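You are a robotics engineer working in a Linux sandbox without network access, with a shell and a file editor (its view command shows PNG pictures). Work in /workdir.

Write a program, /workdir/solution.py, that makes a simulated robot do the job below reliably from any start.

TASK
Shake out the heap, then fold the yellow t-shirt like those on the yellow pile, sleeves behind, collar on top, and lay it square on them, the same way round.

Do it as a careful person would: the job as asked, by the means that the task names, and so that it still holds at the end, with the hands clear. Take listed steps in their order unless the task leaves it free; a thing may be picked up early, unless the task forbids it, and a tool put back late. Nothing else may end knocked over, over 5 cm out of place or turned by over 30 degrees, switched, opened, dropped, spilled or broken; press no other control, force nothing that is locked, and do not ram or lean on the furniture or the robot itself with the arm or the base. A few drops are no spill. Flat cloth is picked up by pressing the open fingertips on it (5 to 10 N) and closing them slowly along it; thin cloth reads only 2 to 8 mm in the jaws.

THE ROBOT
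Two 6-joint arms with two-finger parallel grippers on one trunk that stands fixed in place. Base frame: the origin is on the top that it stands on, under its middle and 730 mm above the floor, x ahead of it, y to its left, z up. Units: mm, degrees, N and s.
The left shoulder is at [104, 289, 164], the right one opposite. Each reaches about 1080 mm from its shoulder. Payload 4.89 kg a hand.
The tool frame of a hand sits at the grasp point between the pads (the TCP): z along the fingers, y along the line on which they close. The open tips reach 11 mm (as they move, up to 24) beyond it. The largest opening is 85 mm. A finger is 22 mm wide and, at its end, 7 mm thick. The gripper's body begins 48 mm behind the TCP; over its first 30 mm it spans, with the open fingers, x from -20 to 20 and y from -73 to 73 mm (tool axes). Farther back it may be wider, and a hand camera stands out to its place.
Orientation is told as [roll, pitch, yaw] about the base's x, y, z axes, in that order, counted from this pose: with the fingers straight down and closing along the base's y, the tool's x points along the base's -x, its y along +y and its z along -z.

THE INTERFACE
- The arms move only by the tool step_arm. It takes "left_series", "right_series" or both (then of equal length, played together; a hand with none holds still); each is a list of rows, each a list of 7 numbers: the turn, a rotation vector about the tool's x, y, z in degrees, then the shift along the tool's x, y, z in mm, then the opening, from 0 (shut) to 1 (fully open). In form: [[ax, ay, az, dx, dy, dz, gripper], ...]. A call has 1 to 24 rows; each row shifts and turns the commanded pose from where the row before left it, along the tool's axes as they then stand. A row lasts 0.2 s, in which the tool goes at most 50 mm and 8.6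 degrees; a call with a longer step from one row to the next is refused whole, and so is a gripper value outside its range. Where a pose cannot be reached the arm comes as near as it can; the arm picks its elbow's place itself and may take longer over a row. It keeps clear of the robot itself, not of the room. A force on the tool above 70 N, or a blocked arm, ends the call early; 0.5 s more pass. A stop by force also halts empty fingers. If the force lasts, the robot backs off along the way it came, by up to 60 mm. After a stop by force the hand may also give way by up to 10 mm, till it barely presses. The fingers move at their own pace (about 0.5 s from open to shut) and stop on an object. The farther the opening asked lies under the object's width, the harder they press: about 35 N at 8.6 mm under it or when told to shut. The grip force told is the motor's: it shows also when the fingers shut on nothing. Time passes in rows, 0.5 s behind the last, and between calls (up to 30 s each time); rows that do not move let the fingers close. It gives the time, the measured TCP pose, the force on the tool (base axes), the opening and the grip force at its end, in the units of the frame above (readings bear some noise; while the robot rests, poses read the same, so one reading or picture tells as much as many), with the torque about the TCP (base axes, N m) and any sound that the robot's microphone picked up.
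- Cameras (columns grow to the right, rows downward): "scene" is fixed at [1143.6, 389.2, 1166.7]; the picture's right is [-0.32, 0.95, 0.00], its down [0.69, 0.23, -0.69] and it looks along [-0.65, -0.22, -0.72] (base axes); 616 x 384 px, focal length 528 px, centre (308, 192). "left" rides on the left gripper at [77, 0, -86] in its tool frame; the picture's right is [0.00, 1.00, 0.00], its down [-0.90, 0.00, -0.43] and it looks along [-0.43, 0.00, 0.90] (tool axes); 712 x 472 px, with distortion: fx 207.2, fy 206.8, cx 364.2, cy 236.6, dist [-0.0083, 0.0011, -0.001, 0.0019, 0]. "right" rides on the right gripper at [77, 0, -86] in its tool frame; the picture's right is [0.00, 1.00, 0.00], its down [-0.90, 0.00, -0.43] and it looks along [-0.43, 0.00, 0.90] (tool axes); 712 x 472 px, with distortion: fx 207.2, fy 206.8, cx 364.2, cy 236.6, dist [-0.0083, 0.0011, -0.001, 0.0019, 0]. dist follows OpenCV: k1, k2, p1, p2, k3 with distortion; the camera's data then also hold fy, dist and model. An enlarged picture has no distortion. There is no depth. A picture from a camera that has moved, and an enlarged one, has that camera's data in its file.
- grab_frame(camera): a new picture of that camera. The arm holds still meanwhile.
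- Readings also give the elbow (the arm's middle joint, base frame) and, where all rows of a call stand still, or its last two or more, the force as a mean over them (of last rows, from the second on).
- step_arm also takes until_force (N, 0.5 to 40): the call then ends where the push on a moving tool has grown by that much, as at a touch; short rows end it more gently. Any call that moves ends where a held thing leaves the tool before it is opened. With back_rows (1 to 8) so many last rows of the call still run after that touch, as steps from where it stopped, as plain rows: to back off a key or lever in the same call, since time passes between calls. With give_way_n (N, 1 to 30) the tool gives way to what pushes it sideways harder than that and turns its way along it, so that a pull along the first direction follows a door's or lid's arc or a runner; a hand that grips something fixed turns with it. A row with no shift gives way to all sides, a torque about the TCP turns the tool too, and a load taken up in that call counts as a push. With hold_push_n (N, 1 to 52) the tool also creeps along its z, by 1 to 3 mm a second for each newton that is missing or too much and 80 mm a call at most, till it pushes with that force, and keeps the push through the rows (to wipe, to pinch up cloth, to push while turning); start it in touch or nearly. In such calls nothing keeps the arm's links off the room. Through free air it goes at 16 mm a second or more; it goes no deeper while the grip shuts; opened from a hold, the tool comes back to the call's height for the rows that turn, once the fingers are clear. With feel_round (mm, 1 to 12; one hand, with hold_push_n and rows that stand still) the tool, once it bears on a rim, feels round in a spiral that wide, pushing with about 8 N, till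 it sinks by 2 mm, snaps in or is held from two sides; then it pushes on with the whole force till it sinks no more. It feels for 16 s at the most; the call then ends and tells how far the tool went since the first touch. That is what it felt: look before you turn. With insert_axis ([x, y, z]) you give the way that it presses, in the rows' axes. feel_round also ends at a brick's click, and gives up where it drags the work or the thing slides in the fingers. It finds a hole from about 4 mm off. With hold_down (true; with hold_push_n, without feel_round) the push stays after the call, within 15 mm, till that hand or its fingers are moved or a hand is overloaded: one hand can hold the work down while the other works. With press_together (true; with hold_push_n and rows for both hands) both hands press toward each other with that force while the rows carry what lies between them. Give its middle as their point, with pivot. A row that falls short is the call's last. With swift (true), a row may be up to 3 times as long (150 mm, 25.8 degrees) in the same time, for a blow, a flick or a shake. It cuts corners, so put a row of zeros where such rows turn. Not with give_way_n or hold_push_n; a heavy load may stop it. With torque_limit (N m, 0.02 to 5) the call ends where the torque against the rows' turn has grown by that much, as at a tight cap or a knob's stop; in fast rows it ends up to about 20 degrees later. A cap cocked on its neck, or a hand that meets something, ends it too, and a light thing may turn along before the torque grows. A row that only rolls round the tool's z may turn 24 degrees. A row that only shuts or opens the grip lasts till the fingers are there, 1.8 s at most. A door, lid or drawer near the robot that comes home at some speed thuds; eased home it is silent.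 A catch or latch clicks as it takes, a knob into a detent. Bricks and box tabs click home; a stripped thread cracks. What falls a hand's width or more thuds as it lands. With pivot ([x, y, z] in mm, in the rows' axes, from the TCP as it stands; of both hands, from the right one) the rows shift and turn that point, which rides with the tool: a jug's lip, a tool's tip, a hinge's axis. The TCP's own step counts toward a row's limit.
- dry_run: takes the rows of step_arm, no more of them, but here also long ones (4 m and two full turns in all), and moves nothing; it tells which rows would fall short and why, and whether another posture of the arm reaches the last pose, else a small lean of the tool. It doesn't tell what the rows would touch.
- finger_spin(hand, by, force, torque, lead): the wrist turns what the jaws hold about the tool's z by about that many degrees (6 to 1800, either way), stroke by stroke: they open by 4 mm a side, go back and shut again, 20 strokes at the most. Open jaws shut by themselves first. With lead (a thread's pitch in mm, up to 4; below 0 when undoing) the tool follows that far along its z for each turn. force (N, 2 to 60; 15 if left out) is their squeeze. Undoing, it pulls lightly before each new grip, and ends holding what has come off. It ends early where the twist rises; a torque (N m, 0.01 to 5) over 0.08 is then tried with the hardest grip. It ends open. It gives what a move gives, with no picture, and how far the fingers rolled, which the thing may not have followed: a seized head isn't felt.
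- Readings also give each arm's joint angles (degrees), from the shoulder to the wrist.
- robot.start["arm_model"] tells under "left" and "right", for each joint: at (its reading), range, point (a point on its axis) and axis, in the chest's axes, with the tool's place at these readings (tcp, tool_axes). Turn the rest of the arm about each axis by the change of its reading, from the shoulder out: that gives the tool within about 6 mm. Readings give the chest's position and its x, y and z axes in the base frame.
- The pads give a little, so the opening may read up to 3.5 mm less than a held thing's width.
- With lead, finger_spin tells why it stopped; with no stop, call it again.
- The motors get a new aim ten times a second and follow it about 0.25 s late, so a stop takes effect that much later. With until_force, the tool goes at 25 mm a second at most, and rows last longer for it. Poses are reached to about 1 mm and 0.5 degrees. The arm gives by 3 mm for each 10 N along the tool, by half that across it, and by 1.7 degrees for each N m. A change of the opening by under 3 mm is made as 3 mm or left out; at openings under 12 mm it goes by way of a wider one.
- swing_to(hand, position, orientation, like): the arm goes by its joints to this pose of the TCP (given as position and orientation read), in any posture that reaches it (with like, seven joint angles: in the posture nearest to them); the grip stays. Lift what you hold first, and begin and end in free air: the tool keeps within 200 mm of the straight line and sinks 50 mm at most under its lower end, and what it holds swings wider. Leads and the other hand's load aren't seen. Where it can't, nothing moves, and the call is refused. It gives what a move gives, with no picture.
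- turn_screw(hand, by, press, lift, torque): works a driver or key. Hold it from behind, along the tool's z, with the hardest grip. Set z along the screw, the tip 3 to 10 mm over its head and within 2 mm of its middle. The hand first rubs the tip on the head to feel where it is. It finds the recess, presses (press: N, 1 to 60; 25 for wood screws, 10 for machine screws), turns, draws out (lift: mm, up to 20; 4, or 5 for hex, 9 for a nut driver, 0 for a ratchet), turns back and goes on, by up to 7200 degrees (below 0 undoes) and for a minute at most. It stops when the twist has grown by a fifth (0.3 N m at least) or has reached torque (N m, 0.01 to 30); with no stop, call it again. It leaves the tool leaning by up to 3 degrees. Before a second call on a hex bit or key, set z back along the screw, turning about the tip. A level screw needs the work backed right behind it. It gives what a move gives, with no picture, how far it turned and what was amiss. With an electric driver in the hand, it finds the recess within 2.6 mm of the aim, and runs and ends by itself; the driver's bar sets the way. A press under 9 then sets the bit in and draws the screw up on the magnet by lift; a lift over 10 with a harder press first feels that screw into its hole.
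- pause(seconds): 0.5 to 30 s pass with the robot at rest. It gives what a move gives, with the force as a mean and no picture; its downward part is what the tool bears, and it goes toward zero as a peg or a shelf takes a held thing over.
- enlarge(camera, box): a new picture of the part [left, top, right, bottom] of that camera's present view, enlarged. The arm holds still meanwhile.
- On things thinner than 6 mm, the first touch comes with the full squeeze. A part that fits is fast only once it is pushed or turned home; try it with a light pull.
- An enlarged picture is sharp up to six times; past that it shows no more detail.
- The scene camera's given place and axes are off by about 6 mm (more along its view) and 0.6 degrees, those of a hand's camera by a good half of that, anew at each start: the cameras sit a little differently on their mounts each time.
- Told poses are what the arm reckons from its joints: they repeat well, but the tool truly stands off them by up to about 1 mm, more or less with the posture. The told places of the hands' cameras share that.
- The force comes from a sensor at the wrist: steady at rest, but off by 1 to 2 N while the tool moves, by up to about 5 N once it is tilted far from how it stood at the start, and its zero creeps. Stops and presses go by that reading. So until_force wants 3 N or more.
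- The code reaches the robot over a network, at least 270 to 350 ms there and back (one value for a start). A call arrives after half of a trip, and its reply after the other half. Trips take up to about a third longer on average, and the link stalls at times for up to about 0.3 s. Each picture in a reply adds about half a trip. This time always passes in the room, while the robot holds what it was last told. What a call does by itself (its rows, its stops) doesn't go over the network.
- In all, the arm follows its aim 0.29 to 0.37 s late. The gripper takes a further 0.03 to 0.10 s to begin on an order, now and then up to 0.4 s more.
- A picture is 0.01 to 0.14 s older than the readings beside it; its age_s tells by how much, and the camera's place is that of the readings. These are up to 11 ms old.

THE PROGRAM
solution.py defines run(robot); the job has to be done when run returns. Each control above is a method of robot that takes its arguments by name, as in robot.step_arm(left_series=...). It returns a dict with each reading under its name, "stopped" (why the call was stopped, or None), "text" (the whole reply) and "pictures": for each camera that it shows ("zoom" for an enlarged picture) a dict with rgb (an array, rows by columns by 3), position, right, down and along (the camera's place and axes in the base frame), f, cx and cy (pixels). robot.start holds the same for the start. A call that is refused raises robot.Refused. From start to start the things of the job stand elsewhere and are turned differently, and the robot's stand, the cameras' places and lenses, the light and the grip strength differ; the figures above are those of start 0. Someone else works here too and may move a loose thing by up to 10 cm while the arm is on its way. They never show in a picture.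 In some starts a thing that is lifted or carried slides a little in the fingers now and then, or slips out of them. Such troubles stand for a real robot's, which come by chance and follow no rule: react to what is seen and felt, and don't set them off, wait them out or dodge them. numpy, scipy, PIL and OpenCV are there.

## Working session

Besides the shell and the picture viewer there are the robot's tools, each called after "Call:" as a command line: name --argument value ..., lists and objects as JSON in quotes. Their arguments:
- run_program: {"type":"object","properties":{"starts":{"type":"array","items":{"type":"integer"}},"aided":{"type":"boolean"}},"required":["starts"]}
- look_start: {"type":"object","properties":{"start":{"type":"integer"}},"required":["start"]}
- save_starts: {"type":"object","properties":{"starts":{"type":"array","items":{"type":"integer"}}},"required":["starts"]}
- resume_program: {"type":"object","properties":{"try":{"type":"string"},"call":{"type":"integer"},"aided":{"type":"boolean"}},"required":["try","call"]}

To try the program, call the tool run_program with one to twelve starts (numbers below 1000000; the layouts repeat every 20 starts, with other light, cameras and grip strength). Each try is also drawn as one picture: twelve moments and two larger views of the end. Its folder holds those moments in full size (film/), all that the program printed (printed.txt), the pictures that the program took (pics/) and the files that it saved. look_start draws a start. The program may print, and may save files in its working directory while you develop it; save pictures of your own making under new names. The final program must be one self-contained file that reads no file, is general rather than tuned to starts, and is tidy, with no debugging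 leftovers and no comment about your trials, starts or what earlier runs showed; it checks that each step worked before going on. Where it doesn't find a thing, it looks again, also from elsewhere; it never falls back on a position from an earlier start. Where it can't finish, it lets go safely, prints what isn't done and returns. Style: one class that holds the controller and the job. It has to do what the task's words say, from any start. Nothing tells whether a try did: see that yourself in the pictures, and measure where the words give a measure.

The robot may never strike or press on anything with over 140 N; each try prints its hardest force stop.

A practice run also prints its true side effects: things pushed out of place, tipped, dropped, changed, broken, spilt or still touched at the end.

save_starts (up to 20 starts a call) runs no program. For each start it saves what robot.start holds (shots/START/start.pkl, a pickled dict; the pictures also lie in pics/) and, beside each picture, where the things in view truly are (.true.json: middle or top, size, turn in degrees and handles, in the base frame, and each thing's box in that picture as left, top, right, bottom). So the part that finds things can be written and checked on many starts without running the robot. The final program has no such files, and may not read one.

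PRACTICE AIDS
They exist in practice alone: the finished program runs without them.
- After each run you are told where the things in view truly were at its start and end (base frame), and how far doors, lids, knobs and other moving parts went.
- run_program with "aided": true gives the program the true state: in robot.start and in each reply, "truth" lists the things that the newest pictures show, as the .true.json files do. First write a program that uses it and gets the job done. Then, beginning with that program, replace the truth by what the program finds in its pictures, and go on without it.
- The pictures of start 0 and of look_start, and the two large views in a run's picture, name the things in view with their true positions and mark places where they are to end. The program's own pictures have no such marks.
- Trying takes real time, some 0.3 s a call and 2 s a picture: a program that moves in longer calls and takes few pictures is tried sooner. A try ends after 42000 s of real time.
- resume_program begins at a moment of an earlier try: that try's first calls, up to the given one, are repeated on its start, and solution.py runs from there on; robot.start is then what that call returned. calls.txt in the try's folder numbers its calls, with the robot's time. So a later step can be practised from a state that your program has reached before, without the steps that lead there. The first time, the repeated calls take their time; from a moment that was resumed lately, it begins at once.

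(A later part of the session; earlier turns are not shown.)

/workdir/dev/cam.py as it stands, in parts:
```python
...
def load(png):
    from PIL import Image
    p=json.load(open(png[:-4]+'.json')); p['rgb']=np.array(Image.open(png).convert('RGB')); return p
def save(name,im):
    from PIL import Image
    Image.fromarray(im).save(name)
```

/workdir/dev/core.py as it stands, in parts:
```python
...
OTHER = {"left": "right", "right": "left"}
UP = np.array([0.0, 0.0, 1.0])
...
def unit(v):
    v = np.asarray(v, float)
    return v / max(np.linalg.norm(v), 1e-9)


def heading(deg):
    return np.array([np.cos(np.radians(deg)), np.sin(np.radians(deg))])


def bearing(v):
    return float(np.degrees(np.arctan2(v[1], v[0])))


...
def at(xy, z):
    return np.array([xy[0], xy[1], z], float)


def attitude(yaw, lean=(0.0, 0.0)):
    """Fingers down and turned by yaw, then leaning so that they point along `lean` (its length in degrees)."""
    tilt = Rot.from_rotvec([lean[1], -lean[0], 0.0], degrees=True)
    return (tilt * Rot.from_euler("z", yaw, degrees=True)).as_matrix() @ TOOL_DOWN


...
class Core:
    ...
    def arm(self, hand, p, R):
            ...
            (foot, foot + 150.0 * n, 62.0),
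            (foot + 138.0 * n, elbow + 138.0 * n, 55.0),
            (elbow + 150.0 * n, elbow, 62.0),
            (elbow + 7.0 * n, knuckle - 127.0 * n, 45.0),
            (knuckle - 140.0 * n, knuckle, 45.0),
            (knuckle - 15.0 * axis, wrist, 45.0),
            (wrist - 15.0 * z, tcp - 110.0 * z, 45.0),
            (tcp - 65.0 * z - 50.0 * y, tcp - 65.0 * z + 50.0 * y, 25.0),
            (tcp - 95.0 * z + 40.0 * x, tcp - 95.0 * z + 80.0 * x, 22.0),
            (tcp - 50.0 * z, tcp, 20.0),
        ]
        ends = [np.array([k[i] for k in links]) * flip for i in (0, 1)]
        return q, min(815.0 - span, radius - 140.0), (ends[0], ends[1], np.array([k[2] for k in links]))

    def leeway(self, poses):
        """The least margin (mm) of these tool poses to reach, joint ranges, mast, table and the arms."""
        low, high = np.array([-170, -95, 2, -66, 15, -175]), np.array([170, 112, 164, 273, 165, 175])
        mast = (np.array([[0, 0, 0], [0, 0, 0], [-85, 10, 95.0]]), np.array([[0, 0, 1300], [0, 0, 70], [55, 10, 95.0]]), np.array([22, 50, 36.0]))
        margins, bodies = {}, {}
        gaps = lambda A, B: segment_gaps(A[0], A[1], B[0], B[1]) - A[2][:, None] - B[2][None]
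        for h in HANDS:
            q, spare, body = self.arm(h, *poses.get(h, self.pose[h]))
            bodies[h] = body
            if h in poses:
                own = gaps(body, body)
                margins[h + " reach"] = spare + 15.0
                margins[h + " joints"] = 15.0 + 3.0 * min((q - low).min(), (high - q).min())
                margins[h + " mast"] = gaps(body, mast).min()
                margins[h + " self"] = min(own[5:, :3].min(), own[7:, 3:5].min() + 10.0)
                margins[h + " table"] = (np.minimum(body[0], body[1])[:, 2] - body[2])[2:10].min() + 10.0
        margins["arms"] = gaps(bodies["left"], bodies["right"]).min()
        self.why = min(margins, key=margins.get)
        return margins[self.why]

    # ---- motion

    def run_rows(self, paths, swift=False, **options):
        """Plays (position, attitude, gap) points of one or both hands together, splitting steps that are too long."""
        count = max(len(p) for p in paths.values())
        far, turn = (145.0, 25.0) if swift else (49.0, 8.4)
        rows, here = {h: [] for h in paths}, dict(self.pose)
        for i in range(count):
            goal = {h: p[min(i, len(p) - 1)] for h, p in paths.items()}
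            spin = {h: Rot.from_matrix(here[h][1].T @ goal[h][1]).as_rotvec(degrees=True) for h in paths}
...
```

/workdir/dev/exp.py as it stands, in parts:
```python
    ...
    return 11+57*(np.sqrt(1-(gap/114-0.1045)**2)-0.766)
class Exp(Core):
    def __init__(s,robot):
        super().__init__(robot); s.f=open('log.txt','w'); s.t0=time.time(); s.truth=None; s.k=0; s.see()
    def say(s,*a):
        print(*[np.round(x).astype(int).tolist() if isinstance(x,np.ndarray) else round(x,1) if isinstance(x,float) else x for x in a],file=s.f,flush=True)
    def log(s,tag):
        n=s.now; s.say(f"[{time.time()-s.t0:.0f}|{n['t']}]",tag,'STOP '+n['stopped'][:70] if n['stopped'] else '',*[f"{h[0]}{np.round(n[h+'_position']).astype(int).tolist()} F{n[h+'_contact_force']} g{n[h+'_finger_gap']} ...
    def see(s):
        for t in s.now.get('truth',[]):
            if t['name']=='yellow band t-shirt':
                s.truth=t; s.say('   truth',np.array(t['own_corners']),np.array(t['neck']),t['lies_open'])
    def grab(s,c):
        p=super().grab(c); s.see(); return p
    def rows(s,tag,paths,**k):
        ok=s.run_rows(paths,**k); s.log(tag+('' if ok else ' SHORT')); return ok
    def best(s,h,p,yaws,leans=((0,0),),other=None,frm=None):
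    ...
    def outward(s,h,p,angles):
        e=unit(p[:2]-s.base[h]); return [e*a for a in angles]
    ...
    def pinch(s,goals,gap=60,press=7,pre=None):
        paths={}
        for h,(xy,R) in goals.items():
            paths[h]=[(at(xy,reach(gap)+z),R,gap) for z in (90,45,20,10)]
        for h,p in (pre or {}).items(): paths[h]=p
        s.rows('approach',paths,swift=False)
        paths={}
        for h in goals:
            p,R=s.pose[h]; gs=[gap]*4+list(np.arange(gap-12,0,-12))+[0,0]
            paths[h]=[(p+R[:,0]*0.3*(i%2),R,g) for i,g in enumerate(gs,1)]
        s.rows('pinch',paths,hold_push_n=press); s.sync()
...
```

View /workdir/pics/a.png

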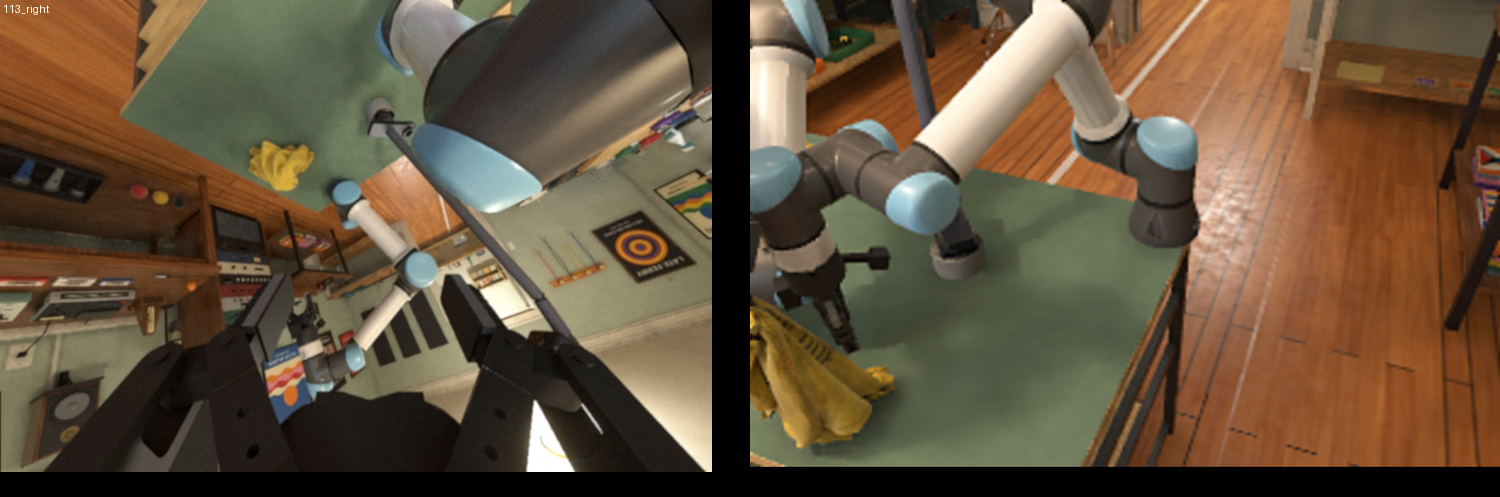

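```bash
cd /workdir; python3 - <<'E'
s=open('dev/core.py').read()
s=s.replace("(tcp - 95.0 * z + 40.0 * x, tcp - 95.0 * z + 80.0 * x, 22.0),","(tcp - 100.0 * z + 75.0 * x, tcp - 150.0 * z + 90.0 * x, 24.0),")
s=s.replace("min(own[5:, :3].min(), own[7:, 3:5].min() + 10.0)","min(own[5:, :3].min() - 25.0, own[7:, 3:5].min() + 10.0)")
s=s.replace("""    # ---- motion
""","""    def path_leeway(self, paths, start=None):
        \"\"\"The least leeway along paths of (position, attitude, ...) points that are played together.\"\"\"
        here, least, why = dict(start or self.pose), 1e9, ""
        for i in range(max(len(p) for p in paths.values())):
            goal = {h: p[min(i, len(p) - 1)] for h, p in paths.items()}
            spin = {h: Rot.from_matrix(here[h][1].T @ goal[h][1]).as_rotvec() for h in paths}
            parts = int(max(max(np.linalg.norm(goal[h][0] - here[h][0]) / 50.0, np.linalg.norm(spin[h]) / 0.2) for h in paths)) + 1
            for k in np.arange(1, parts + 1) / parts:
                poses = {h: (here[h][0] + k * (goal[h][0] - here[h][0]), here[h][1] @ Rot.from_rotvec(k * spin[h]).as_matrix()) for h in paths}
                margin = self.leeway({**here, **poses})
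                if margin < least:
                    least, why = margin, self.why
            here.update({h: goal[h][:2] for h in paths})
        self.why = why
        return least

    # ---- motion
""")
open('dev/core.py','w').write(s)
s=open('dev/exp.py').read()
s=s.replace("""        ok=s.run_rows(paths,**k);""","""        m=s.path_leeway(paths)
        if m<12: s.say('   path',tag,float(m),s.why)
        if m<-8: raise Stop(tag)
        ok=s.run_rows(paths,**k);""")
s=s.replace("class Exp(Core):","class Stop(Exception): pass\nclass Exp(Core):")
s=s.replace("gs=[gap]*4+list(np.arange(gap-12,0,-12))+[0,0]","gs=[gap]*3+list(np.arange(gap-12,0,-12))+[0]").replace("R[:,0]*0.3*(i%2)","R[:,0]*1.5*(i%2)")
s=s.replace("        print(*[np.round(x)","        print(*[np.round(x)").replace("t['lies_open'])","int(100*t['lies_open']))")
s+='''
    def aim(s,h,eye,target,other=None,rolls=range(0,360,30)):
        v=unit(np.array(target,float)-eye); a=unit(np.cross(v,UP)) if abs(v[2])<0.98 else np.array([0,1.,0]); b=np.cross(v,a); out=[]
        C=np.array([[0,1,0],[-0.9024,0,-0.431],[-0.431,0,0.9024]])
        for r in rolls:
            c,sn=np.cos(np.radians(r)),np.sin(np.radians(r)); right=a*c+b*sn
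            R=np.stack([right,np.cross(v,right),v],1)@C; R=Rot.from_matrix(R).as_matrix(); p=np.array(eye,float)-R@[77,0,-86.]
            ps={h:[(p,R)]}
            if other: ps[OTHER[h]]=[other]
            m=s.path_leeway(ps); out.append((min(m,30)*5-np.degrees(Rot.from_matrix(s.pose[h][1].T@R).magnitude()),m,r,p,R))
        o=max(out,key=lambda a:a[0]); s.say('   aim',h,float(o[1]),o[2]); return o[3],o[4]
'''
open('dev/exp.py','w').write(s)
E
cat > dev/fake.py <<'E'
# runs a program against a kinematic stand-in, to catch plain mistakes before spending simulator time
import sys,pickle,json,os,runpy,numpy as np
from scipy.spatial.transform import Rotation as Rot
R0=np.diag([-1.,1,-1])
class Fake:
    class Refused(Exception): pass
    def __init__(s,n):
        s.start=pickle.load(open(f'/workdir/shots/{n}/start.pkl','rb')); s.start['truth']=json.load(open(f'/workdir/shots/{n}/pics/000_scene.true.json'))['things']
        s.s=dict(s.start)
    def step_arm(s,left_series=None,right_series=None,**k):
        s.s=dict(s.s); lim=3 if k.get('swift') else 1
        for h,ser in(('left',left_series),('right',right_series)):
            if not ser: continue
            assert len(ser)<=24
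            p=np.array(s.s[h+'_position'],float); R=Rot.from_euler('xyz',s.s[h+'_orientation'],degrees=True).as_matrix()@R0
            for r in ser:
                assert np.linalg.norm(r[3:6])<=50*lim and np.linalg.norm(r[:3])<=8.6*lim and 0<=r[6]<=1,r
                p=p+R@r[3:6]; R=R@Rot.from_rotvec(r[:3],degrees=True).as_matrix()
            s.s[h+'_position']=p.round(1).tolist(); s.s[h+'_orientation']=Rot.from_matrix(R@R0.T).as_euler('xyz',degrees=True).tolist(); s.s[h+'_finger_gap']=max(4,r[6]*85); n=len(ser)
        s.s['t']=round(s.s['t']+0.2*n+0.9,1); return s.s
    def grab_frame(s,camera): s.s=dict(s.s); s.s['t']=round(s.s['t']+0.4,1); return s.s
    def enlarge(s,camera,box): return s.s
    def pause(s,seconds): s.s=dict(s.s); s.s['t']+=seconds; return s.s
if __name__=='__main__':
    os.makedirs('/tmp/fake',exist_ok=True); os.chdir('/tmp/fake')
    for n in sys.argv[1:]:
        runpy.run_path('/workdir/solution.py')['run'](Fake(int(n))); t=open('log.txt').read().splitlines()
        print(n,[l.strip() for l in t if l.startswith('   path') or 'tight' in l or 'aim' in l or 'STOPPED' in l],t[-1][:40])
E
cat > solution.py <<'E'
import sys; sys.path.insert(0,'/workdir/dev')
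from exp import *
def run(robot):
    s=Exp(robot)
    try: job(s)
    except Stop as e: s.say('STOPPED',e)
def job(s):
    t=s.truth; c=np.array(t['centre'][:2]); h='right'
    mode={338:0,352:1,348:2,386:3,248:4,279:5}[int(c[0])]
    hi=np.array([330,-30,620.]); Rh=attitude(50,s.outward(h,hi,[30])[0])
    s.rows('start',{'left':[(np.array([470,480,330.]),attitude(0),85)],'right':[(at(c,260),attitude(45),85)]},swift=True)
    eye=np.array([520,300,380.])
    lp=s.aim('left',eye,[330,-30,380],other=(hi,Rh),rolls=[60,90,120,240,270,300])
    if mode in (0,1):
        g=c+[[15,0],[-10,-10]][mode]; R=s.best(h,at(g,60),[45,90,0][mode:mode+1]); z=[105,95][mode]
        s.rows('heap',{h:[(at(g,170),R,85),(at(g,z),R,85)]+[(at(g,z+2*i),R,v) for i,v in enumerate([40,0,0],1)]})
    else:
        e=np.array((t['own_corners']+[t['neck']])[[2,3,4,4][mode-2]][:2]); ax=unit(e-c)
        g=e-ax*(5 if mode!=5 else -5); R=s.best(h,at(g,20),[bearing(ax),bearing(ax)+180] if mode!=4 else [bearing(ax)+90,bearing(ax)-90]); s.pinch({h:(g,R)},gap=50)
    p0,R0=s.pose[h]
    s.rows('lift',{h:[(p0+[0,0,45],R0,0),(at(hi,300),attitude(50),0),(hi,Rh,0)],'left':[(*s.pose['left'],85),(*s.pose['left'],85),(*lp,85)]})
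    s.grab('left')
    z=[0,0,0]
    seqs={'vert':[(hi+v,Rh,0) for v in [[0,0,-144],[0,0,-288],[0,0,-288],[0,0,-144],z,z]*2],
          'side':[(hi+v,Rh,0) for v in [[0,70,0],[0,-70,0],[0,-70,0],[0,70,0],[0,70,0],[0,-70,0],[0,-70,0],[0,70,0],z,z]],
          'fast':[(hi+v,Rh,0) for v in [[0,0,-144],z]*4]}
    for k in (['vert','side','fast'] if mode%2 else ['fast','side','vert']):
        s.rows(k,{h:seqs[k]},swift=True); s.grab('left')
    s.rows('turn',{h:[(hi,attitude(150,s.outward(h,hi,[30])[0]),0)]},swift=True); s.grab('left')
    s.rows('turn',{h:[(hi,Rh,0),(hi,attitude(-50,s.outward(h,hi,[30])[0]),0)]},swift=True); s.grab('left')
E
python3 dev/fake.py 0 1 2 3 4 5
```

```text
0 ['aim left 74.3 90']    truth [[266, 15, 2], [323, 68, 1], [4
1 ['aim left 74.3 90']    truth [[293, -4, 2], [332, 63, 1], [4
2 ['aim left 74.3 90']    truth [[291, 154, 2], [329, 223, 1], 
3 ['aim left 74.3 90']    truth [[318, 121, 2], [369, 181, 1], 
4 ['aim left 74.3 90']    truth [[197, -28, 2], [227, 44, 1], [
5 ['aim left 74.3 90']    truth [[232, 159, 2], [257, 233, 1], 
```

Call:
run_program --starts '[0,1,2,3,4,5]' --aided true

```text
start 0: the program ran to its end; ended at 29 s after 14 calls; force stops 0; side effects: wj tee is still touched; picture: runs/009_start0/film.png
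truly, at the start (base frame, mm): yellow band t-shirt middle [338.0, 51.0, 35.0], its own corners (two of the hem, then the upper outer ends) [[266.0, 15.0, 2.0], [323.0, 68.0, 1.0], [402.0, -27.0, 1.0], [250.0, 84.0, 3.0]], the middle of its top edge [445.0, 51.0, 2.0], 17% lying open
truly, at the end (base frame, mm): yellow band t-shirt middle [331.0, -6.0, 465.0], its own corners (two of the hem, then the upper outer ends) [[296.0, 3.0, 384.0], [328.0, 27.0, 463.0], [412.0, -34.0, 328.0], [259.0, 26.0, 304.0]], the middle of its top edge [357.0, -13.0, 341.0], 11% lying open

start 1: the program ran to its end; ended at 28 s after 14 calls; force stops 0; side effects: wj tee is still touched; picture: runs/009_start1/film.png
truly, at the start (base frame, mm): yellow band t-shirt middle [352.0, 51.0, 35.0], its own corners (two of the hem, then the upper outer ends) [[293.0, -4.0, 2.0], [332.0, 63.0, 1.0], [434.0, -5.0, 1.0], [257.0, 57.0, 3.0]], the middle of its top edge [453.0, 82.0, 2.0], 17% lying open
truly, at the end (base frame, mm): yellow band t-shirt middle [337.0, -18.0, 467.0], its own corners (two of the hem, then the upper outer ends) [[262.0, 17.0, 379.0], [326.0, -55.0, 376.0], [354.0, -66.0, 327.0], [294.0, 36.0, 333.0]], the middle of its top edge [390.0, -19.0, 371.0], 12% lying open

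start 2: the program ran to its end; ended at 32 s after 15 calls; force stops 0; side effects: wj tee is still touched; picture: runs/009_start2/film.png
truly, at the start (base frame, mm): yellow band t-shirt middle [348.0, 211.0, 35.0], its own corners (two of the hem, then the upper outer ends) [[291.0, 154.0, 2.0], [329.0, 223.0, 1.0], [432.0, 156.0, 1.0], [254.0, 215.0, 3.0]], the middle of its top edge [449.0, 244.0, 2.0], 17% lying open
truly, at the end (base frame, mm): yellow band t-shirt middle [311.0, 6.0, 434.0], its own corners (two of the hem, then the upper outer ends) [[319.0, -34.0, 411.0], [334.0, -37.0, 475.0], [333.0, -18.0, 606.0], [238.0, 18.0, 172.0]], the middle of its top edge [316.0, -52.0, 355.0], 10% lying open

start 3: the program ran to its end; ended at 36 s after 16 calls; force stops 0; side effects: wj tee is still touched; picture: runs/009_start3/film.png
truly, at the start (base frame, mm): yellow band t-shirt middle [386.0, 165.0, 35.0], its own corners (two of the hem, then the upper outer ends) [[318.0, 121.0, 2.0], [369.0, 181.0, 1.0], [457.0, 94.0, 1.0], [294.0, 189.0, 3.0]], the middle of its top edge [492.0, 176.0, 2.0], 17% lying open
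truly, at the end (base frame, mm): yellow band t-shirt middle [324.0, 10.0, 421.0], its own corners (two of the hem, then the upper outer ends) [[368.0, -18.0, 339.0], [291.0, -37.0, 219.0], [310.0, 55.0, 234.0], [351.0, -32.0, 586.0]], the middle of its top edge [283.0, 3.0, 390.0], 10% lying open

start 4: the program ran to its end; ended at 32 s after 15 calls; force stops 0; side effects: wj tee is still touched; picture: runs/009_start4/film.png
truly, at the start (base frame, mm): yellow band t-shirt middle [248.0, 34.0, 35.0], its own corners (two of the hem, then the upper outer ends) [[197.0, -28.0, 2.0], [227.0, 44.0, 1.0], [337.0, -12.0, 1.0], [153.0, 28.0, 3.0]], the middle of its top edge [345.0, 77.0, 2.0], 17% lying open
truly, at the end (base frame, mm): yellow band t-shirt middle [348.0, -30.0, 384.0], its own corners (two of the hem, then the upper outer ends) [[395.0, -90.0, 138.0], [359.0, -57.0, 166.0], [334.0, 43.0, 390.0], [306.0, -28.0, 319.0]], the middle of its top edge [329.0, -6.0, 591.0], 8% lying open

start 5: the program ran to its end; ended at 32 s after 15 calls; force stops 0; side effects: wj tee is still touched; picture: runs/009_start5/film.png
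truly, at the start (base frame, mm): yellow band t-shirt middle [279.0, 225.0, 35.0], its own corners (two of the hem, then the upper outer ends) [[232.0, 159.0, 2.0], [257.0, 233.0, 1.0], [371.0, 186.0, 1.0], [185.0, 213.0, 3.0]], the middle of its top edge [373.0, 275.0, 2.0], 17% lying open
truly, at the end (base frame, mm): yellow band t-shirt middle [314.0, -15.0, 350.0], its own corners (two of the hem, then the upper outer ends) [[325.0, -23.0, 117.0], [301.0, -31.0, 133.0], [327.0, -28.0, 367.0], [318.0, -11.0, 327.0]], the middle of its top edge [329.0, -18.0, 595.0], 7% lying open
```

```bash
cd /workdir; for s in 0 1 2 3 4 5; do echo == $s; tail -n +4 runs/009_start$s/log.txt | sed 's/l\[[^]]*\] F\[[^]]*\] g[0-9./]* //; s/F\[[^]]*\]//g' | tr -d '\n' | sed 's/\[\([0-9]*\)|/\n[\1|/g; s/, /,/g' | grep -v turn | cut -c1-170; done; python3 - <<'E'
from PIL import Image
import glob
im=Image.new('RGB',(1500,6*260))
for i,s in enumerate(range(6)):
    fs=sorted(glob.glob(f'/workdir/runs/009_start{s}/pics/*.png')); fs=[f for f in fs if '000_' not in f]
    for j,f in enumerate(fs):
        a=Image.open(f).rotate(90,expand=True); a=a.crop((110,130,360,560)).resize((150,258)); im.paste(a,(j*150,i*260))
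im.crop((0,0,900,1560)).save('/workdir/pics/a.png')
E
```

```text
== 0

[54|6.2] heap  r[353,51,111]  g4.3/34.6
[175|11.8] lift  r[329,-30,619]  g4.3/34.4   truth [[337,-65,381],[317,-13,450],[387,85,362],[272,-41,299]] [346,51,359] 12
[244|15.2] fast  r[329,-30,620]  g4.3/34.4   truth [[335,-72,377],[323,-23,450],[349,82,356],[273,-52,291]] [339,27,354] 11
[318|18.7] side  r[329,-30,619]  g4.3/34.9   truth [[349,-50,370],[328,-16,446],[400,58,352],[339,-81,288]] [386,19,356] 10
[401|22.7] vert  r[329,-30,620]  g4.3/34.9   truth [[329,-55,369],[316,-17,446],[357,65,347],[289,-67,283]] [348,25,353] 11
== 1

[42|5.3] heap  r[342,41,101]  g5.1/19.0
[143|10.2] lift  r[330,-30,620]  g5.1/18.8   truth [[322,-45,370],[332,19,417],[418,-12,370],[288,4,335]] [394,62,400] 11
[220|14.2] vert  r[330,-30,620]  g5.1/18.4   truth [[321,-58,367],[325,7,414],[412,-14,366],[291,-7,328]] [380,55,395] 11
[288|17.9] side  r[329,-30,620]  g5.1/18.4   truth [[306,-76,360],[399,-1,398],[420,21,357],[342,-37,318]] [375,61,394] 11
[358|21.4] fast  r[329,-30,621]  g5.1/18.8   truth [[284,-64,361],[368,-3,393],[393,10,349],[290,-14,321]] [351,61,392] 12
== 2

[18|5.1] approach  r[428,158,31]  g50.0/0.0
[95|8.4] pinch  r[428,159,27]  g8.0/12.4
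[226|14.2] lift  r[330,-26,619]  g7.1/10.2   truth [[390,-107,441],[370,-45,481],[337,-19,608],[226,-75,186]] [390,-26,353] 11
[292|17.5] fast  r[331,-26,618]  g7.1/9.8   truth [[400,-80,429],[366,-42,471],[337,-19,608],[265,-99,176]] [375,-46,344] 10
[366|21.0] side  r[330,-25,618]  g7.1/10.1   truth [[358,-47,416],[366,-35,469],[336,-18,608],[255,-142,177]] [374,-54,345] 12
[437|25.0] vert  r[330,-25,618]  g7.1/9.9   truth [[358,-45,414],[364,-31,468],[337,-19,608],[276,-102,172]] [371,-37,343] 11
== 3

[20|6.9] approach  r[299,187,31]  g50.0/0.1
[107|10.1] pinch  r[299,188,30]  g7.7/30.6
[315|18.6] lift  r[333,-30,616]  g6.8/29.2   truth [[334,-24,338],[289,7,219],[311,-63,230],[350,-14,595]] [346,-54,394] 12
[409|22.7] vert  r[333,-30,617]  g6.8/28.3   truth [[344,-25,336],[302,2,220],[314,-67,231],[350,-13,596]] [344,-60,390] 11
[492|26.2] side  r[332,-30,616]  g6.8/28.6   truth [[334,4,332],[337,-90,213],[304,-126,230],[350,-13,595]] [341,-91,386] 12
[566|29.7] fast  r[332,-30,617]  g6.8/28.7   truth [[323,30,335],[373,-45,210],[287,-54,219],[350,-14,596]] [346,-61,379] 11
== 4

[54|6.5] approach  r[340,75,32]  g49.9/0.0
[123|9.1] pinch  r[340,75,30]  g4.3/34.3
[238|14.4] lift  r[328,-28,618]  g4.3/34.9   truth [[377,69,175],[382,27,189],[292,-5,394],[352,-47,342]] [331,-23,585] 9
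[296|17.6] fast  r[328,-28,619]  g4.3/34.9   truth [[378,54,158],[370,17,176],[290,5,393],[340,-45,337]] [330,-23,587] 8
[367|21.1] side  r[328,-29,618]  g4.3/34.9   truth [[414,43,158],[384,0,175],[296,-5,389],[362,-69,334]] [330,-23,587] 8
[440|25.1] vert  r[327,-28,618]  g4.3/35.3   truth [[405,60,161],[383,11,183],[289,10,391],[359,-53,331]] [330,-23,587] 9
== 5

[34|5.6] approach  r[378,277,31]  g50.2/0.0
[93|8.8] pinch  r[378,277,26]  g2.6/24.5
[190|14.3] lift  r[326,-33,615]  g2.3/24.5   truth [[295,-54,117],[289,-69,134],[336,-35,358],[320,-31,321]] [328,-28,590] 8
[256|18.4] vert  r[326,-33,615]  g2.3/24.5   truth [[314,-54,120],[300,-73,135],[334,-44,359],[320,-41,320]] [328,-28,589] 8
[308|21.9] side  r[326,-33,615]  g2.3/24.8   truth [[330,-68,117],[309,-73,131],[336,-48,360],[316,-40,319]] [328,-27,589] 8
[361|25.2] fast  r[326,-34,615]  g2.3/24.9   truth [[332,-48,113],[312,-61,128],[337,-45,360],[319,-35,319]] [328,-28,590] 8
```

View /workdir/pics/a.png

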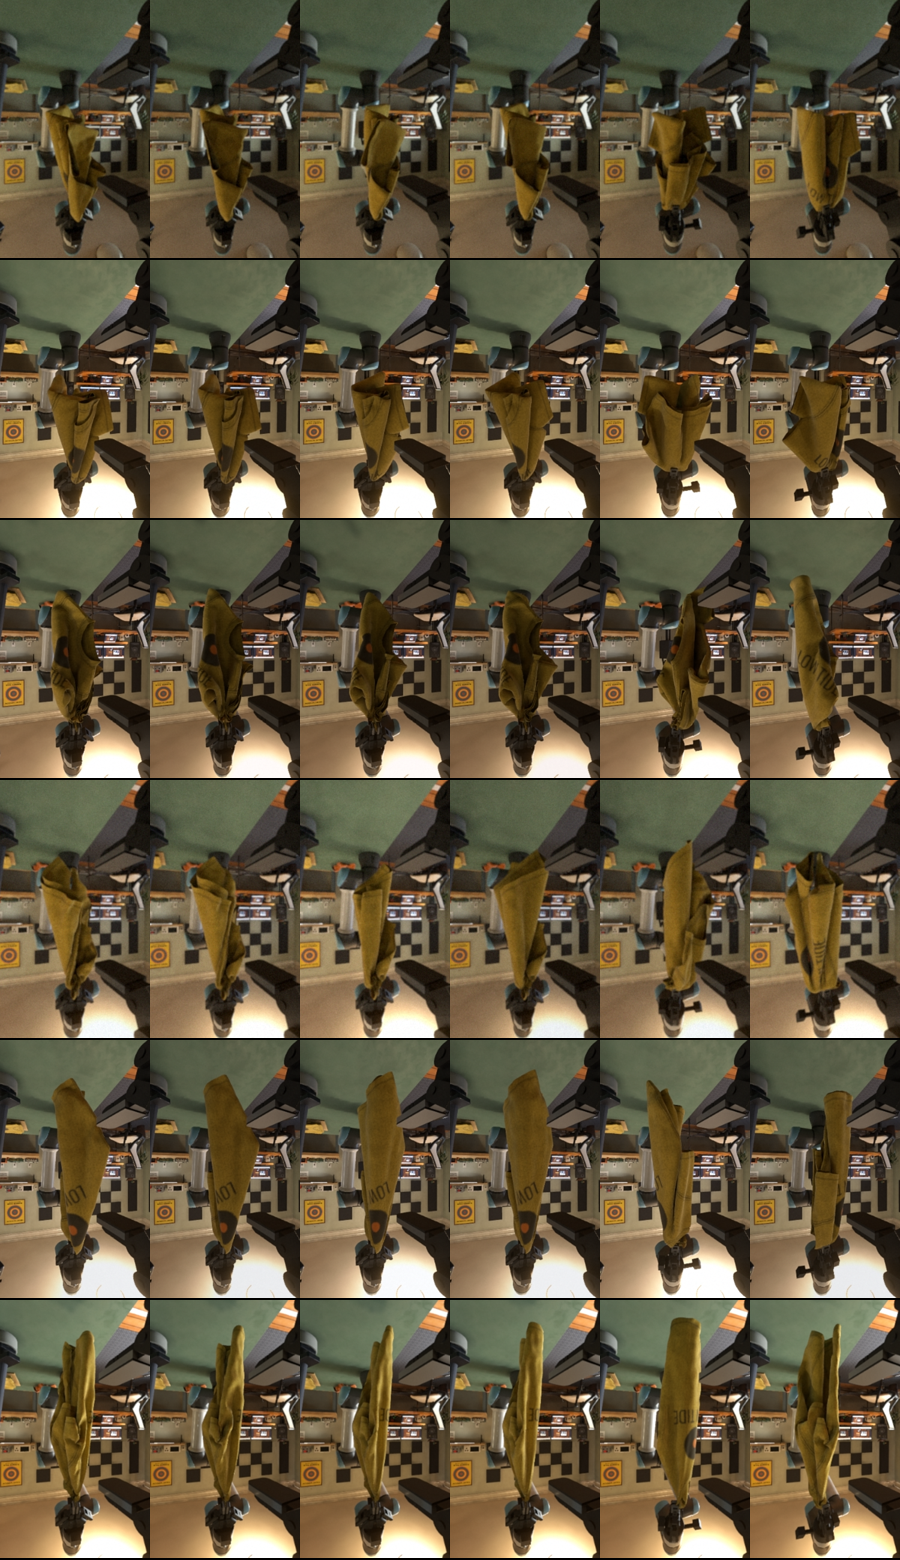

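```bash
cd /workdir; ls . dev; ls runs | tail -8; python3 - <<'E'
from PIL import Image
import glob
im=Image.new('RGB',(1500,1000))
sel=[(0,4),(1,0),(1,4),(2,0),(2,4),(3,4),(3,5),(4,0),(4,5),(5,4)]
for k,(s,j) in enumerate(sel):
    fs=sorted(glob.glob(f'/workdir/runs/009_start{s}/pics/*.png')); fs=[f for f in fs if '000_' not in f]
    a=Image.open(fs[j]).rotate(-90,expand=True).crop((135,200,345,550)).resize((300,500),Image.BICUBIC).point(lambda v:min(255,int(v*1.7)))
    im.paste(a,((k%5)*300,(k//5)*500))
im.save('/workdir/pics/a.png')
E
```

```text
.:
dev
pics
runs
shots
solution.py
start0

dev:
__pycache__
base.py
cam.py
core.py
exp.py
fake.py
mont.py
t1.py
007_start5
008_start2
009_start0
009_start1
009_start2
009_start3
009_start4
009_start5
```

View /workdir/pics/a.png

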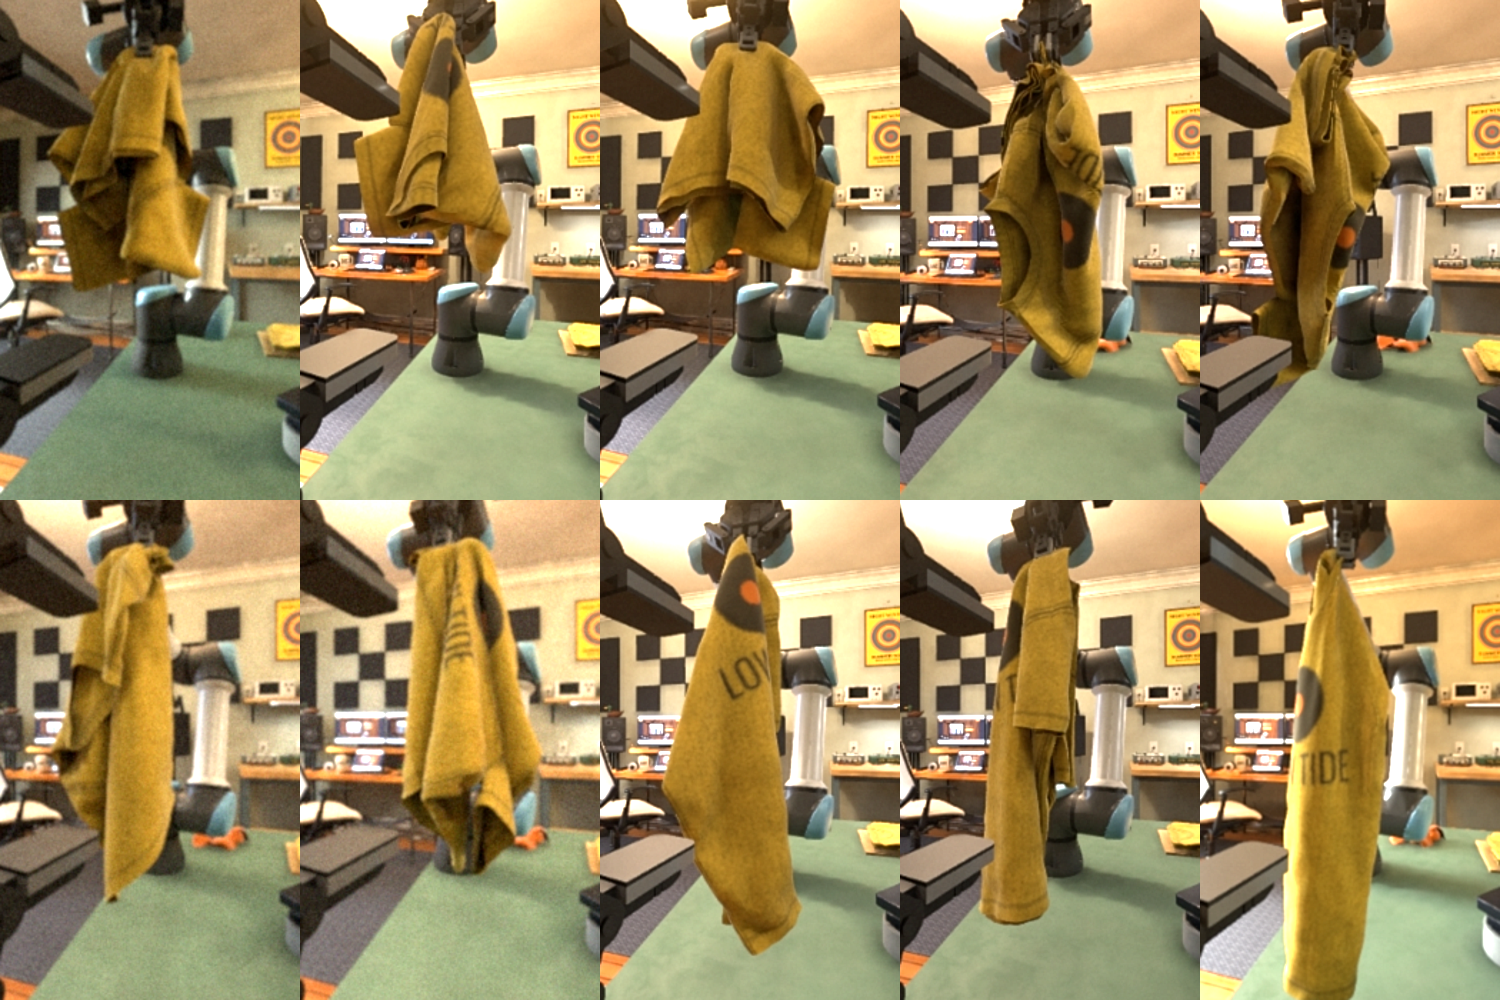

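```bash
cd /workdir; cat > dev/t2.py <<'E'
import sys; sys.path.insert(0,'dev')
from core import *
import pickle
class R: start=pickle.load(open('shots/0/start.pkl','rb'))
c=Core(R); c.pose['left']=(np.array([300,750,400.]),attitude(40))
xs=np.arange(560,-161,-40); ys=np.arange(320,-441,-40)
for leans in ([0],[0,-15,15,-30,30]):
  print('right hand, leans',leans,': share of closing directions (of 6) with leeway>10')
  print('     '+''.join(f'{y:5d}' for y in ys))
  for x in xs:
    row=''
    for y in ys:
        n=0
        for cl in range(0,180,30):
            n+=any(c.leeway({'right':(np.array([x,y,25.]),attitude(yaw,l*heading(yaw)))})>10 for l in leans for yaw in (cl,cl-180))
        row+=f'{n if n else ".":>5}'
    print(f'{x:5d}'+row)
E
python3 dev/t2.py | sed 's/    /  /g; s/   / /g'
```

```text
right hand, leans [0] : share of closing directions (of 6) with leeway>10
   320  280  240  200  160  120 80 40  0  -40  -80 -120 -160 -200 -240 -280 -320 -360 -400 -440
  560  6  6  6  6  6  6  6  6  6  6  6  6  6  6  6  6  6  6  6  6
  520  6  6  6  6  6  6  6  6  6  6  6  6  6  6  6  6  6  6  6  6
  480  6  6  6  6  6  6  6  6  6  6  6  6  6  6  6  6  6  6  6  6
  440  6  6  6  6  6  6  6  6  6  6  6  6  6  6  6  6  6  6  6  6
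  400  6  6  6  6  6  6  6  6  6  6  6  6  6  6  6  6  6  6  6  6
  360  6  6  6  6  6  6  6  6  6  6  6  6  6  6  6  6  6  6  6  6
  320  6  6  6  6  6  6  6  6  6  6  6  6  6  6  6  6  6  6  .  .
  280  .  6  6  6  6  6  6  6  6  6  6  6  6  6  6  .  .  .  .  .
  240  .  .  6  6  6  6  6  6  6  6  6  6  6  6  .  .  .  .  .  .
  200  .  .  6  6  6  6  6  6  6  6  6  6  6  .  .  .  .  .  .  .
  160  .  .  6  6  6  6  6  4  4  5  6  6  6  .  .  .  .  .  .  .
  120  .  .  6  6  6  6  3  .  .  2  4  6  6  .  .  .  .  .  .  .
 80  .  3  6  6  .  .  .  .  .  .  2  6  .  .  .  .  .  .  .  .
 40  .  3  6  6  .  .  .  .  .  .  1  4  .  .  .  .  .  .  .  .
  0  .  4  6  6  .  .  .  .  .  .  .  3  6  .  .  .  .  .  .  .
  -40  .  .  .  .  .  .  .  .  .  .  .  4  6  .  .  .  .  .  .  .
  -80  .  .  .  .  .  .  .  .  .  .  2  6  6  .  .  .  .  .  .  .
 -120  .  .  .  .  .  .  .  .  .  .  3  6  6  6  .  .  .  .  .  .
 -160  .  .  .  .  .  .  .  .  .  3  5  6  6  6  6  .  .  .  .  .
right hand, leans [0, -15, 15, -30, 30] : share of closing directions (of 6) with leeway>10
   320  280  240  200  160  120 80 40  0  -40  -80 -120 -160 -200 -240 -280 -320 -360 -400 -440
  560  6  6  6  6  6  6  6  6  6  6  6  6  6  6  6  6  6  6  6  6
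  520  6  6  6  6  6  6  6  6  6  6  6  6  6  6  6  6  6  6  6  6
  480  6  6  6  6  6  6  6  6  6  6  6  6  6  6  6  6  6  6  6  6
  440  6  6  6  6  6  6  6  6  6  6  6  6  6  6  6  6  6  6  6  6
  400  6  6  6  6  6  6  6  6  6  6  6  6  6  6  6  6  6  6  6  6
  360  6  6  6  6  6  6  6  6  6  6  6  6  6  6  6  6  6  6  6  6
  320  6  6  6  6  6  6  6  6  6  6  6  6  6  6  6  6  6  6  6  6
  280  6  6  6  6  6  6  6  6  6  6  6  6  6  6  6  6  6  6  5  6
  240  3  6  6  6  6  6  6  6  6  6  6  6  6  6  6  5  5  4  5  3
  200  2  6  6  6  6  6  6  6  6  6  6  6  6  6  6  5  4  3  3  2
  160  2  6  6  6  6  6  6  6  5  6  6  6  6  6  5  3  3  .  .  .
  120  2  5  6  6  6  6  5  4  4  3  6  6  6  6  5  3  .  .  .  .
 80  .  5  6  6  6  6  4  1  .  2  4  6  6  6  3  2  .  .  .  .
 40  .  5  6  6  6  4  3  .  .  .  3  6  6  5  5  3  .  .  .  .
  0  2  5  6  6  5  3  .  .  .  .  .  5  6  6  4  3  .  .  .  .
  -40  1  4  4  3  2  2  1  .  .  .  2  6  6  6  5  4  3  .  .  .
  -80  3  4  3  3  2  1  1  .  .  1  3  6  6  6  5  5  3  3  2  3
 -120  1  2  2  2  1  .  1  .  .  3  5  6  6  6  6  6  5  5  3  4
 -160  .  .  .  2  2  2  3  3  4  5  6  6  6  6  6  6  6  6  6  5
```

```bash
cd /workdir; cat dev/exp.py | sed -n 1,62p
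```

```text
import sys,time,pickle; sys.path.insert(0,'/workdir/dev')
from core import *
from PIL import Image
def reach(gap):
    return 11+57*(np.sqrt(1-(gap/114-0.1045)**2)-0.766)
class Stop(Exception): pass
class Exp(Core):
    def __init__(s,robot):
        super().__init__(robot); s.f=open('log.txt','w'); s.t0=time.time(); s.truth=None; s.k=0; s.see()
    def say(s,*a):
        print(*[np.round(x).astype(int).tolist() if isinstance(x,np.ndarray) else round(x,1) if isinstance(x,float) else x for x in a],file=s.f,flush=True)
    def log(s,tag):
        n=s.now; s.say(f"[{time.time()-s.t0:.0f}|{n['t']}]",tag,'STOP '+n['stopped'][:70] if n['stopped'] else '',*[f"{h[0]}{np.round(n[h+'_position']).astype(int).tolist()} F{n[h+'_contact_force']} g{n[h+'_finger_gap']}/{n[h+'_finger_force']}".replace(', ',',') for h in HANDS])
    def see(s):
        for t in s.now.get('truth',[]):
            if t['name']=='yellow band t-shirt':
                s.truth=t; s.say('   truth',np.array(t['own_corners']),np.array(t['neck']),int(100*t['lies_open']))
    def grab(s,c):
        p=super().grab(c); s.see(); return p
    def rows(s,tag,paths,**k):
        m=s.path_leeway(paths)
        if m<12: s.say('   path',tag,float(m),s.why)
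        if m<-8: raise Stop(tag)
        ok=s.run_rows(paths,**k); s.log(tag+('' if ok else ' SHORT')); return ok
    def best(s,h,p,yaws,leans=((0,0),),other=None,frm=None):
        frm=s.pose[h] if frm is None else frm
        q0=s.arm(h,*frm)[0]; out=[]
        for lean in leans:
            for yaw in yaws:
                R=attitude(yaw,lean); ps={h:(p,R)}
                if other: ps[OTHER[h]]=other
                m=s.leeway(ps); q=s.arm(h,p,R)[0]
                out.append((min(m,30)*10-abs(q[5]-q0[5])*0.5-np.linalg.norm(lean)*1.5,m,s.why,R))
        o=max(out,key=lambda a:a[0])
        if o[1]<15: s.say('   tight',h,p,o[1],o[2])
        return o[3]
    def outward(s,h,p,angles):
        e=unit(p[:2]-s.base[h]); return [e*a for a in angles]
    def yaw(s,h):
        y=s.pose[h][1][:,1]; return bearing(y)-90
    def look_pose(s,h,xy,z=330):
        # camera straight above xy
        y0=bearing(np.asarray(xy)-s.base[h])-SIDE[h]*-15
        R=attitude(y0,-25.5*heading(y0)); return at(xy,z)-R@np.array([77,0,-86.]),R
    def save_view(s,im,marks=()):
        im=im.copy()
        for m in marks: cv2.circle(im,(int((600-m[1])/2),int((800-m[0])/2)),4,(255,0,255),1)
        Image.fromarray(im).save(f'view{s.k:02d}.png'); s.k+=1
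    def blob(s,pic,near=None):
        im,XY=s.plan_view(pic); m=s.yellow(im).astype(np.uint8)
        m=cv2.morphologyEx(m,cv2.MORPH_OPEN,np.ones((3,3),np.uint8))
        n,lab,st,_=cv2.connectedComponentsWithStats(m)
        k=1+np.argmax(st[1:,4]); return im,XY[lab==k]
    def pinch(s,goals,gap=60,press=7,pre=None):
        paths={}
        for h,(xy,R) in goals.items():
            paths[h]=[(at(xy,reach(gap)+z),R,gap) for z in (90,45,20,10)]
        for h,p in (pre or {}).items(): paths[h]=p
        s.rows('approach',paths,swift=False)
        paths={}
        for h in goals:
            p,R=s.pose[h]; gs=[gap]*3+list(np.arange(gap-12,0,-12))+[0]
```

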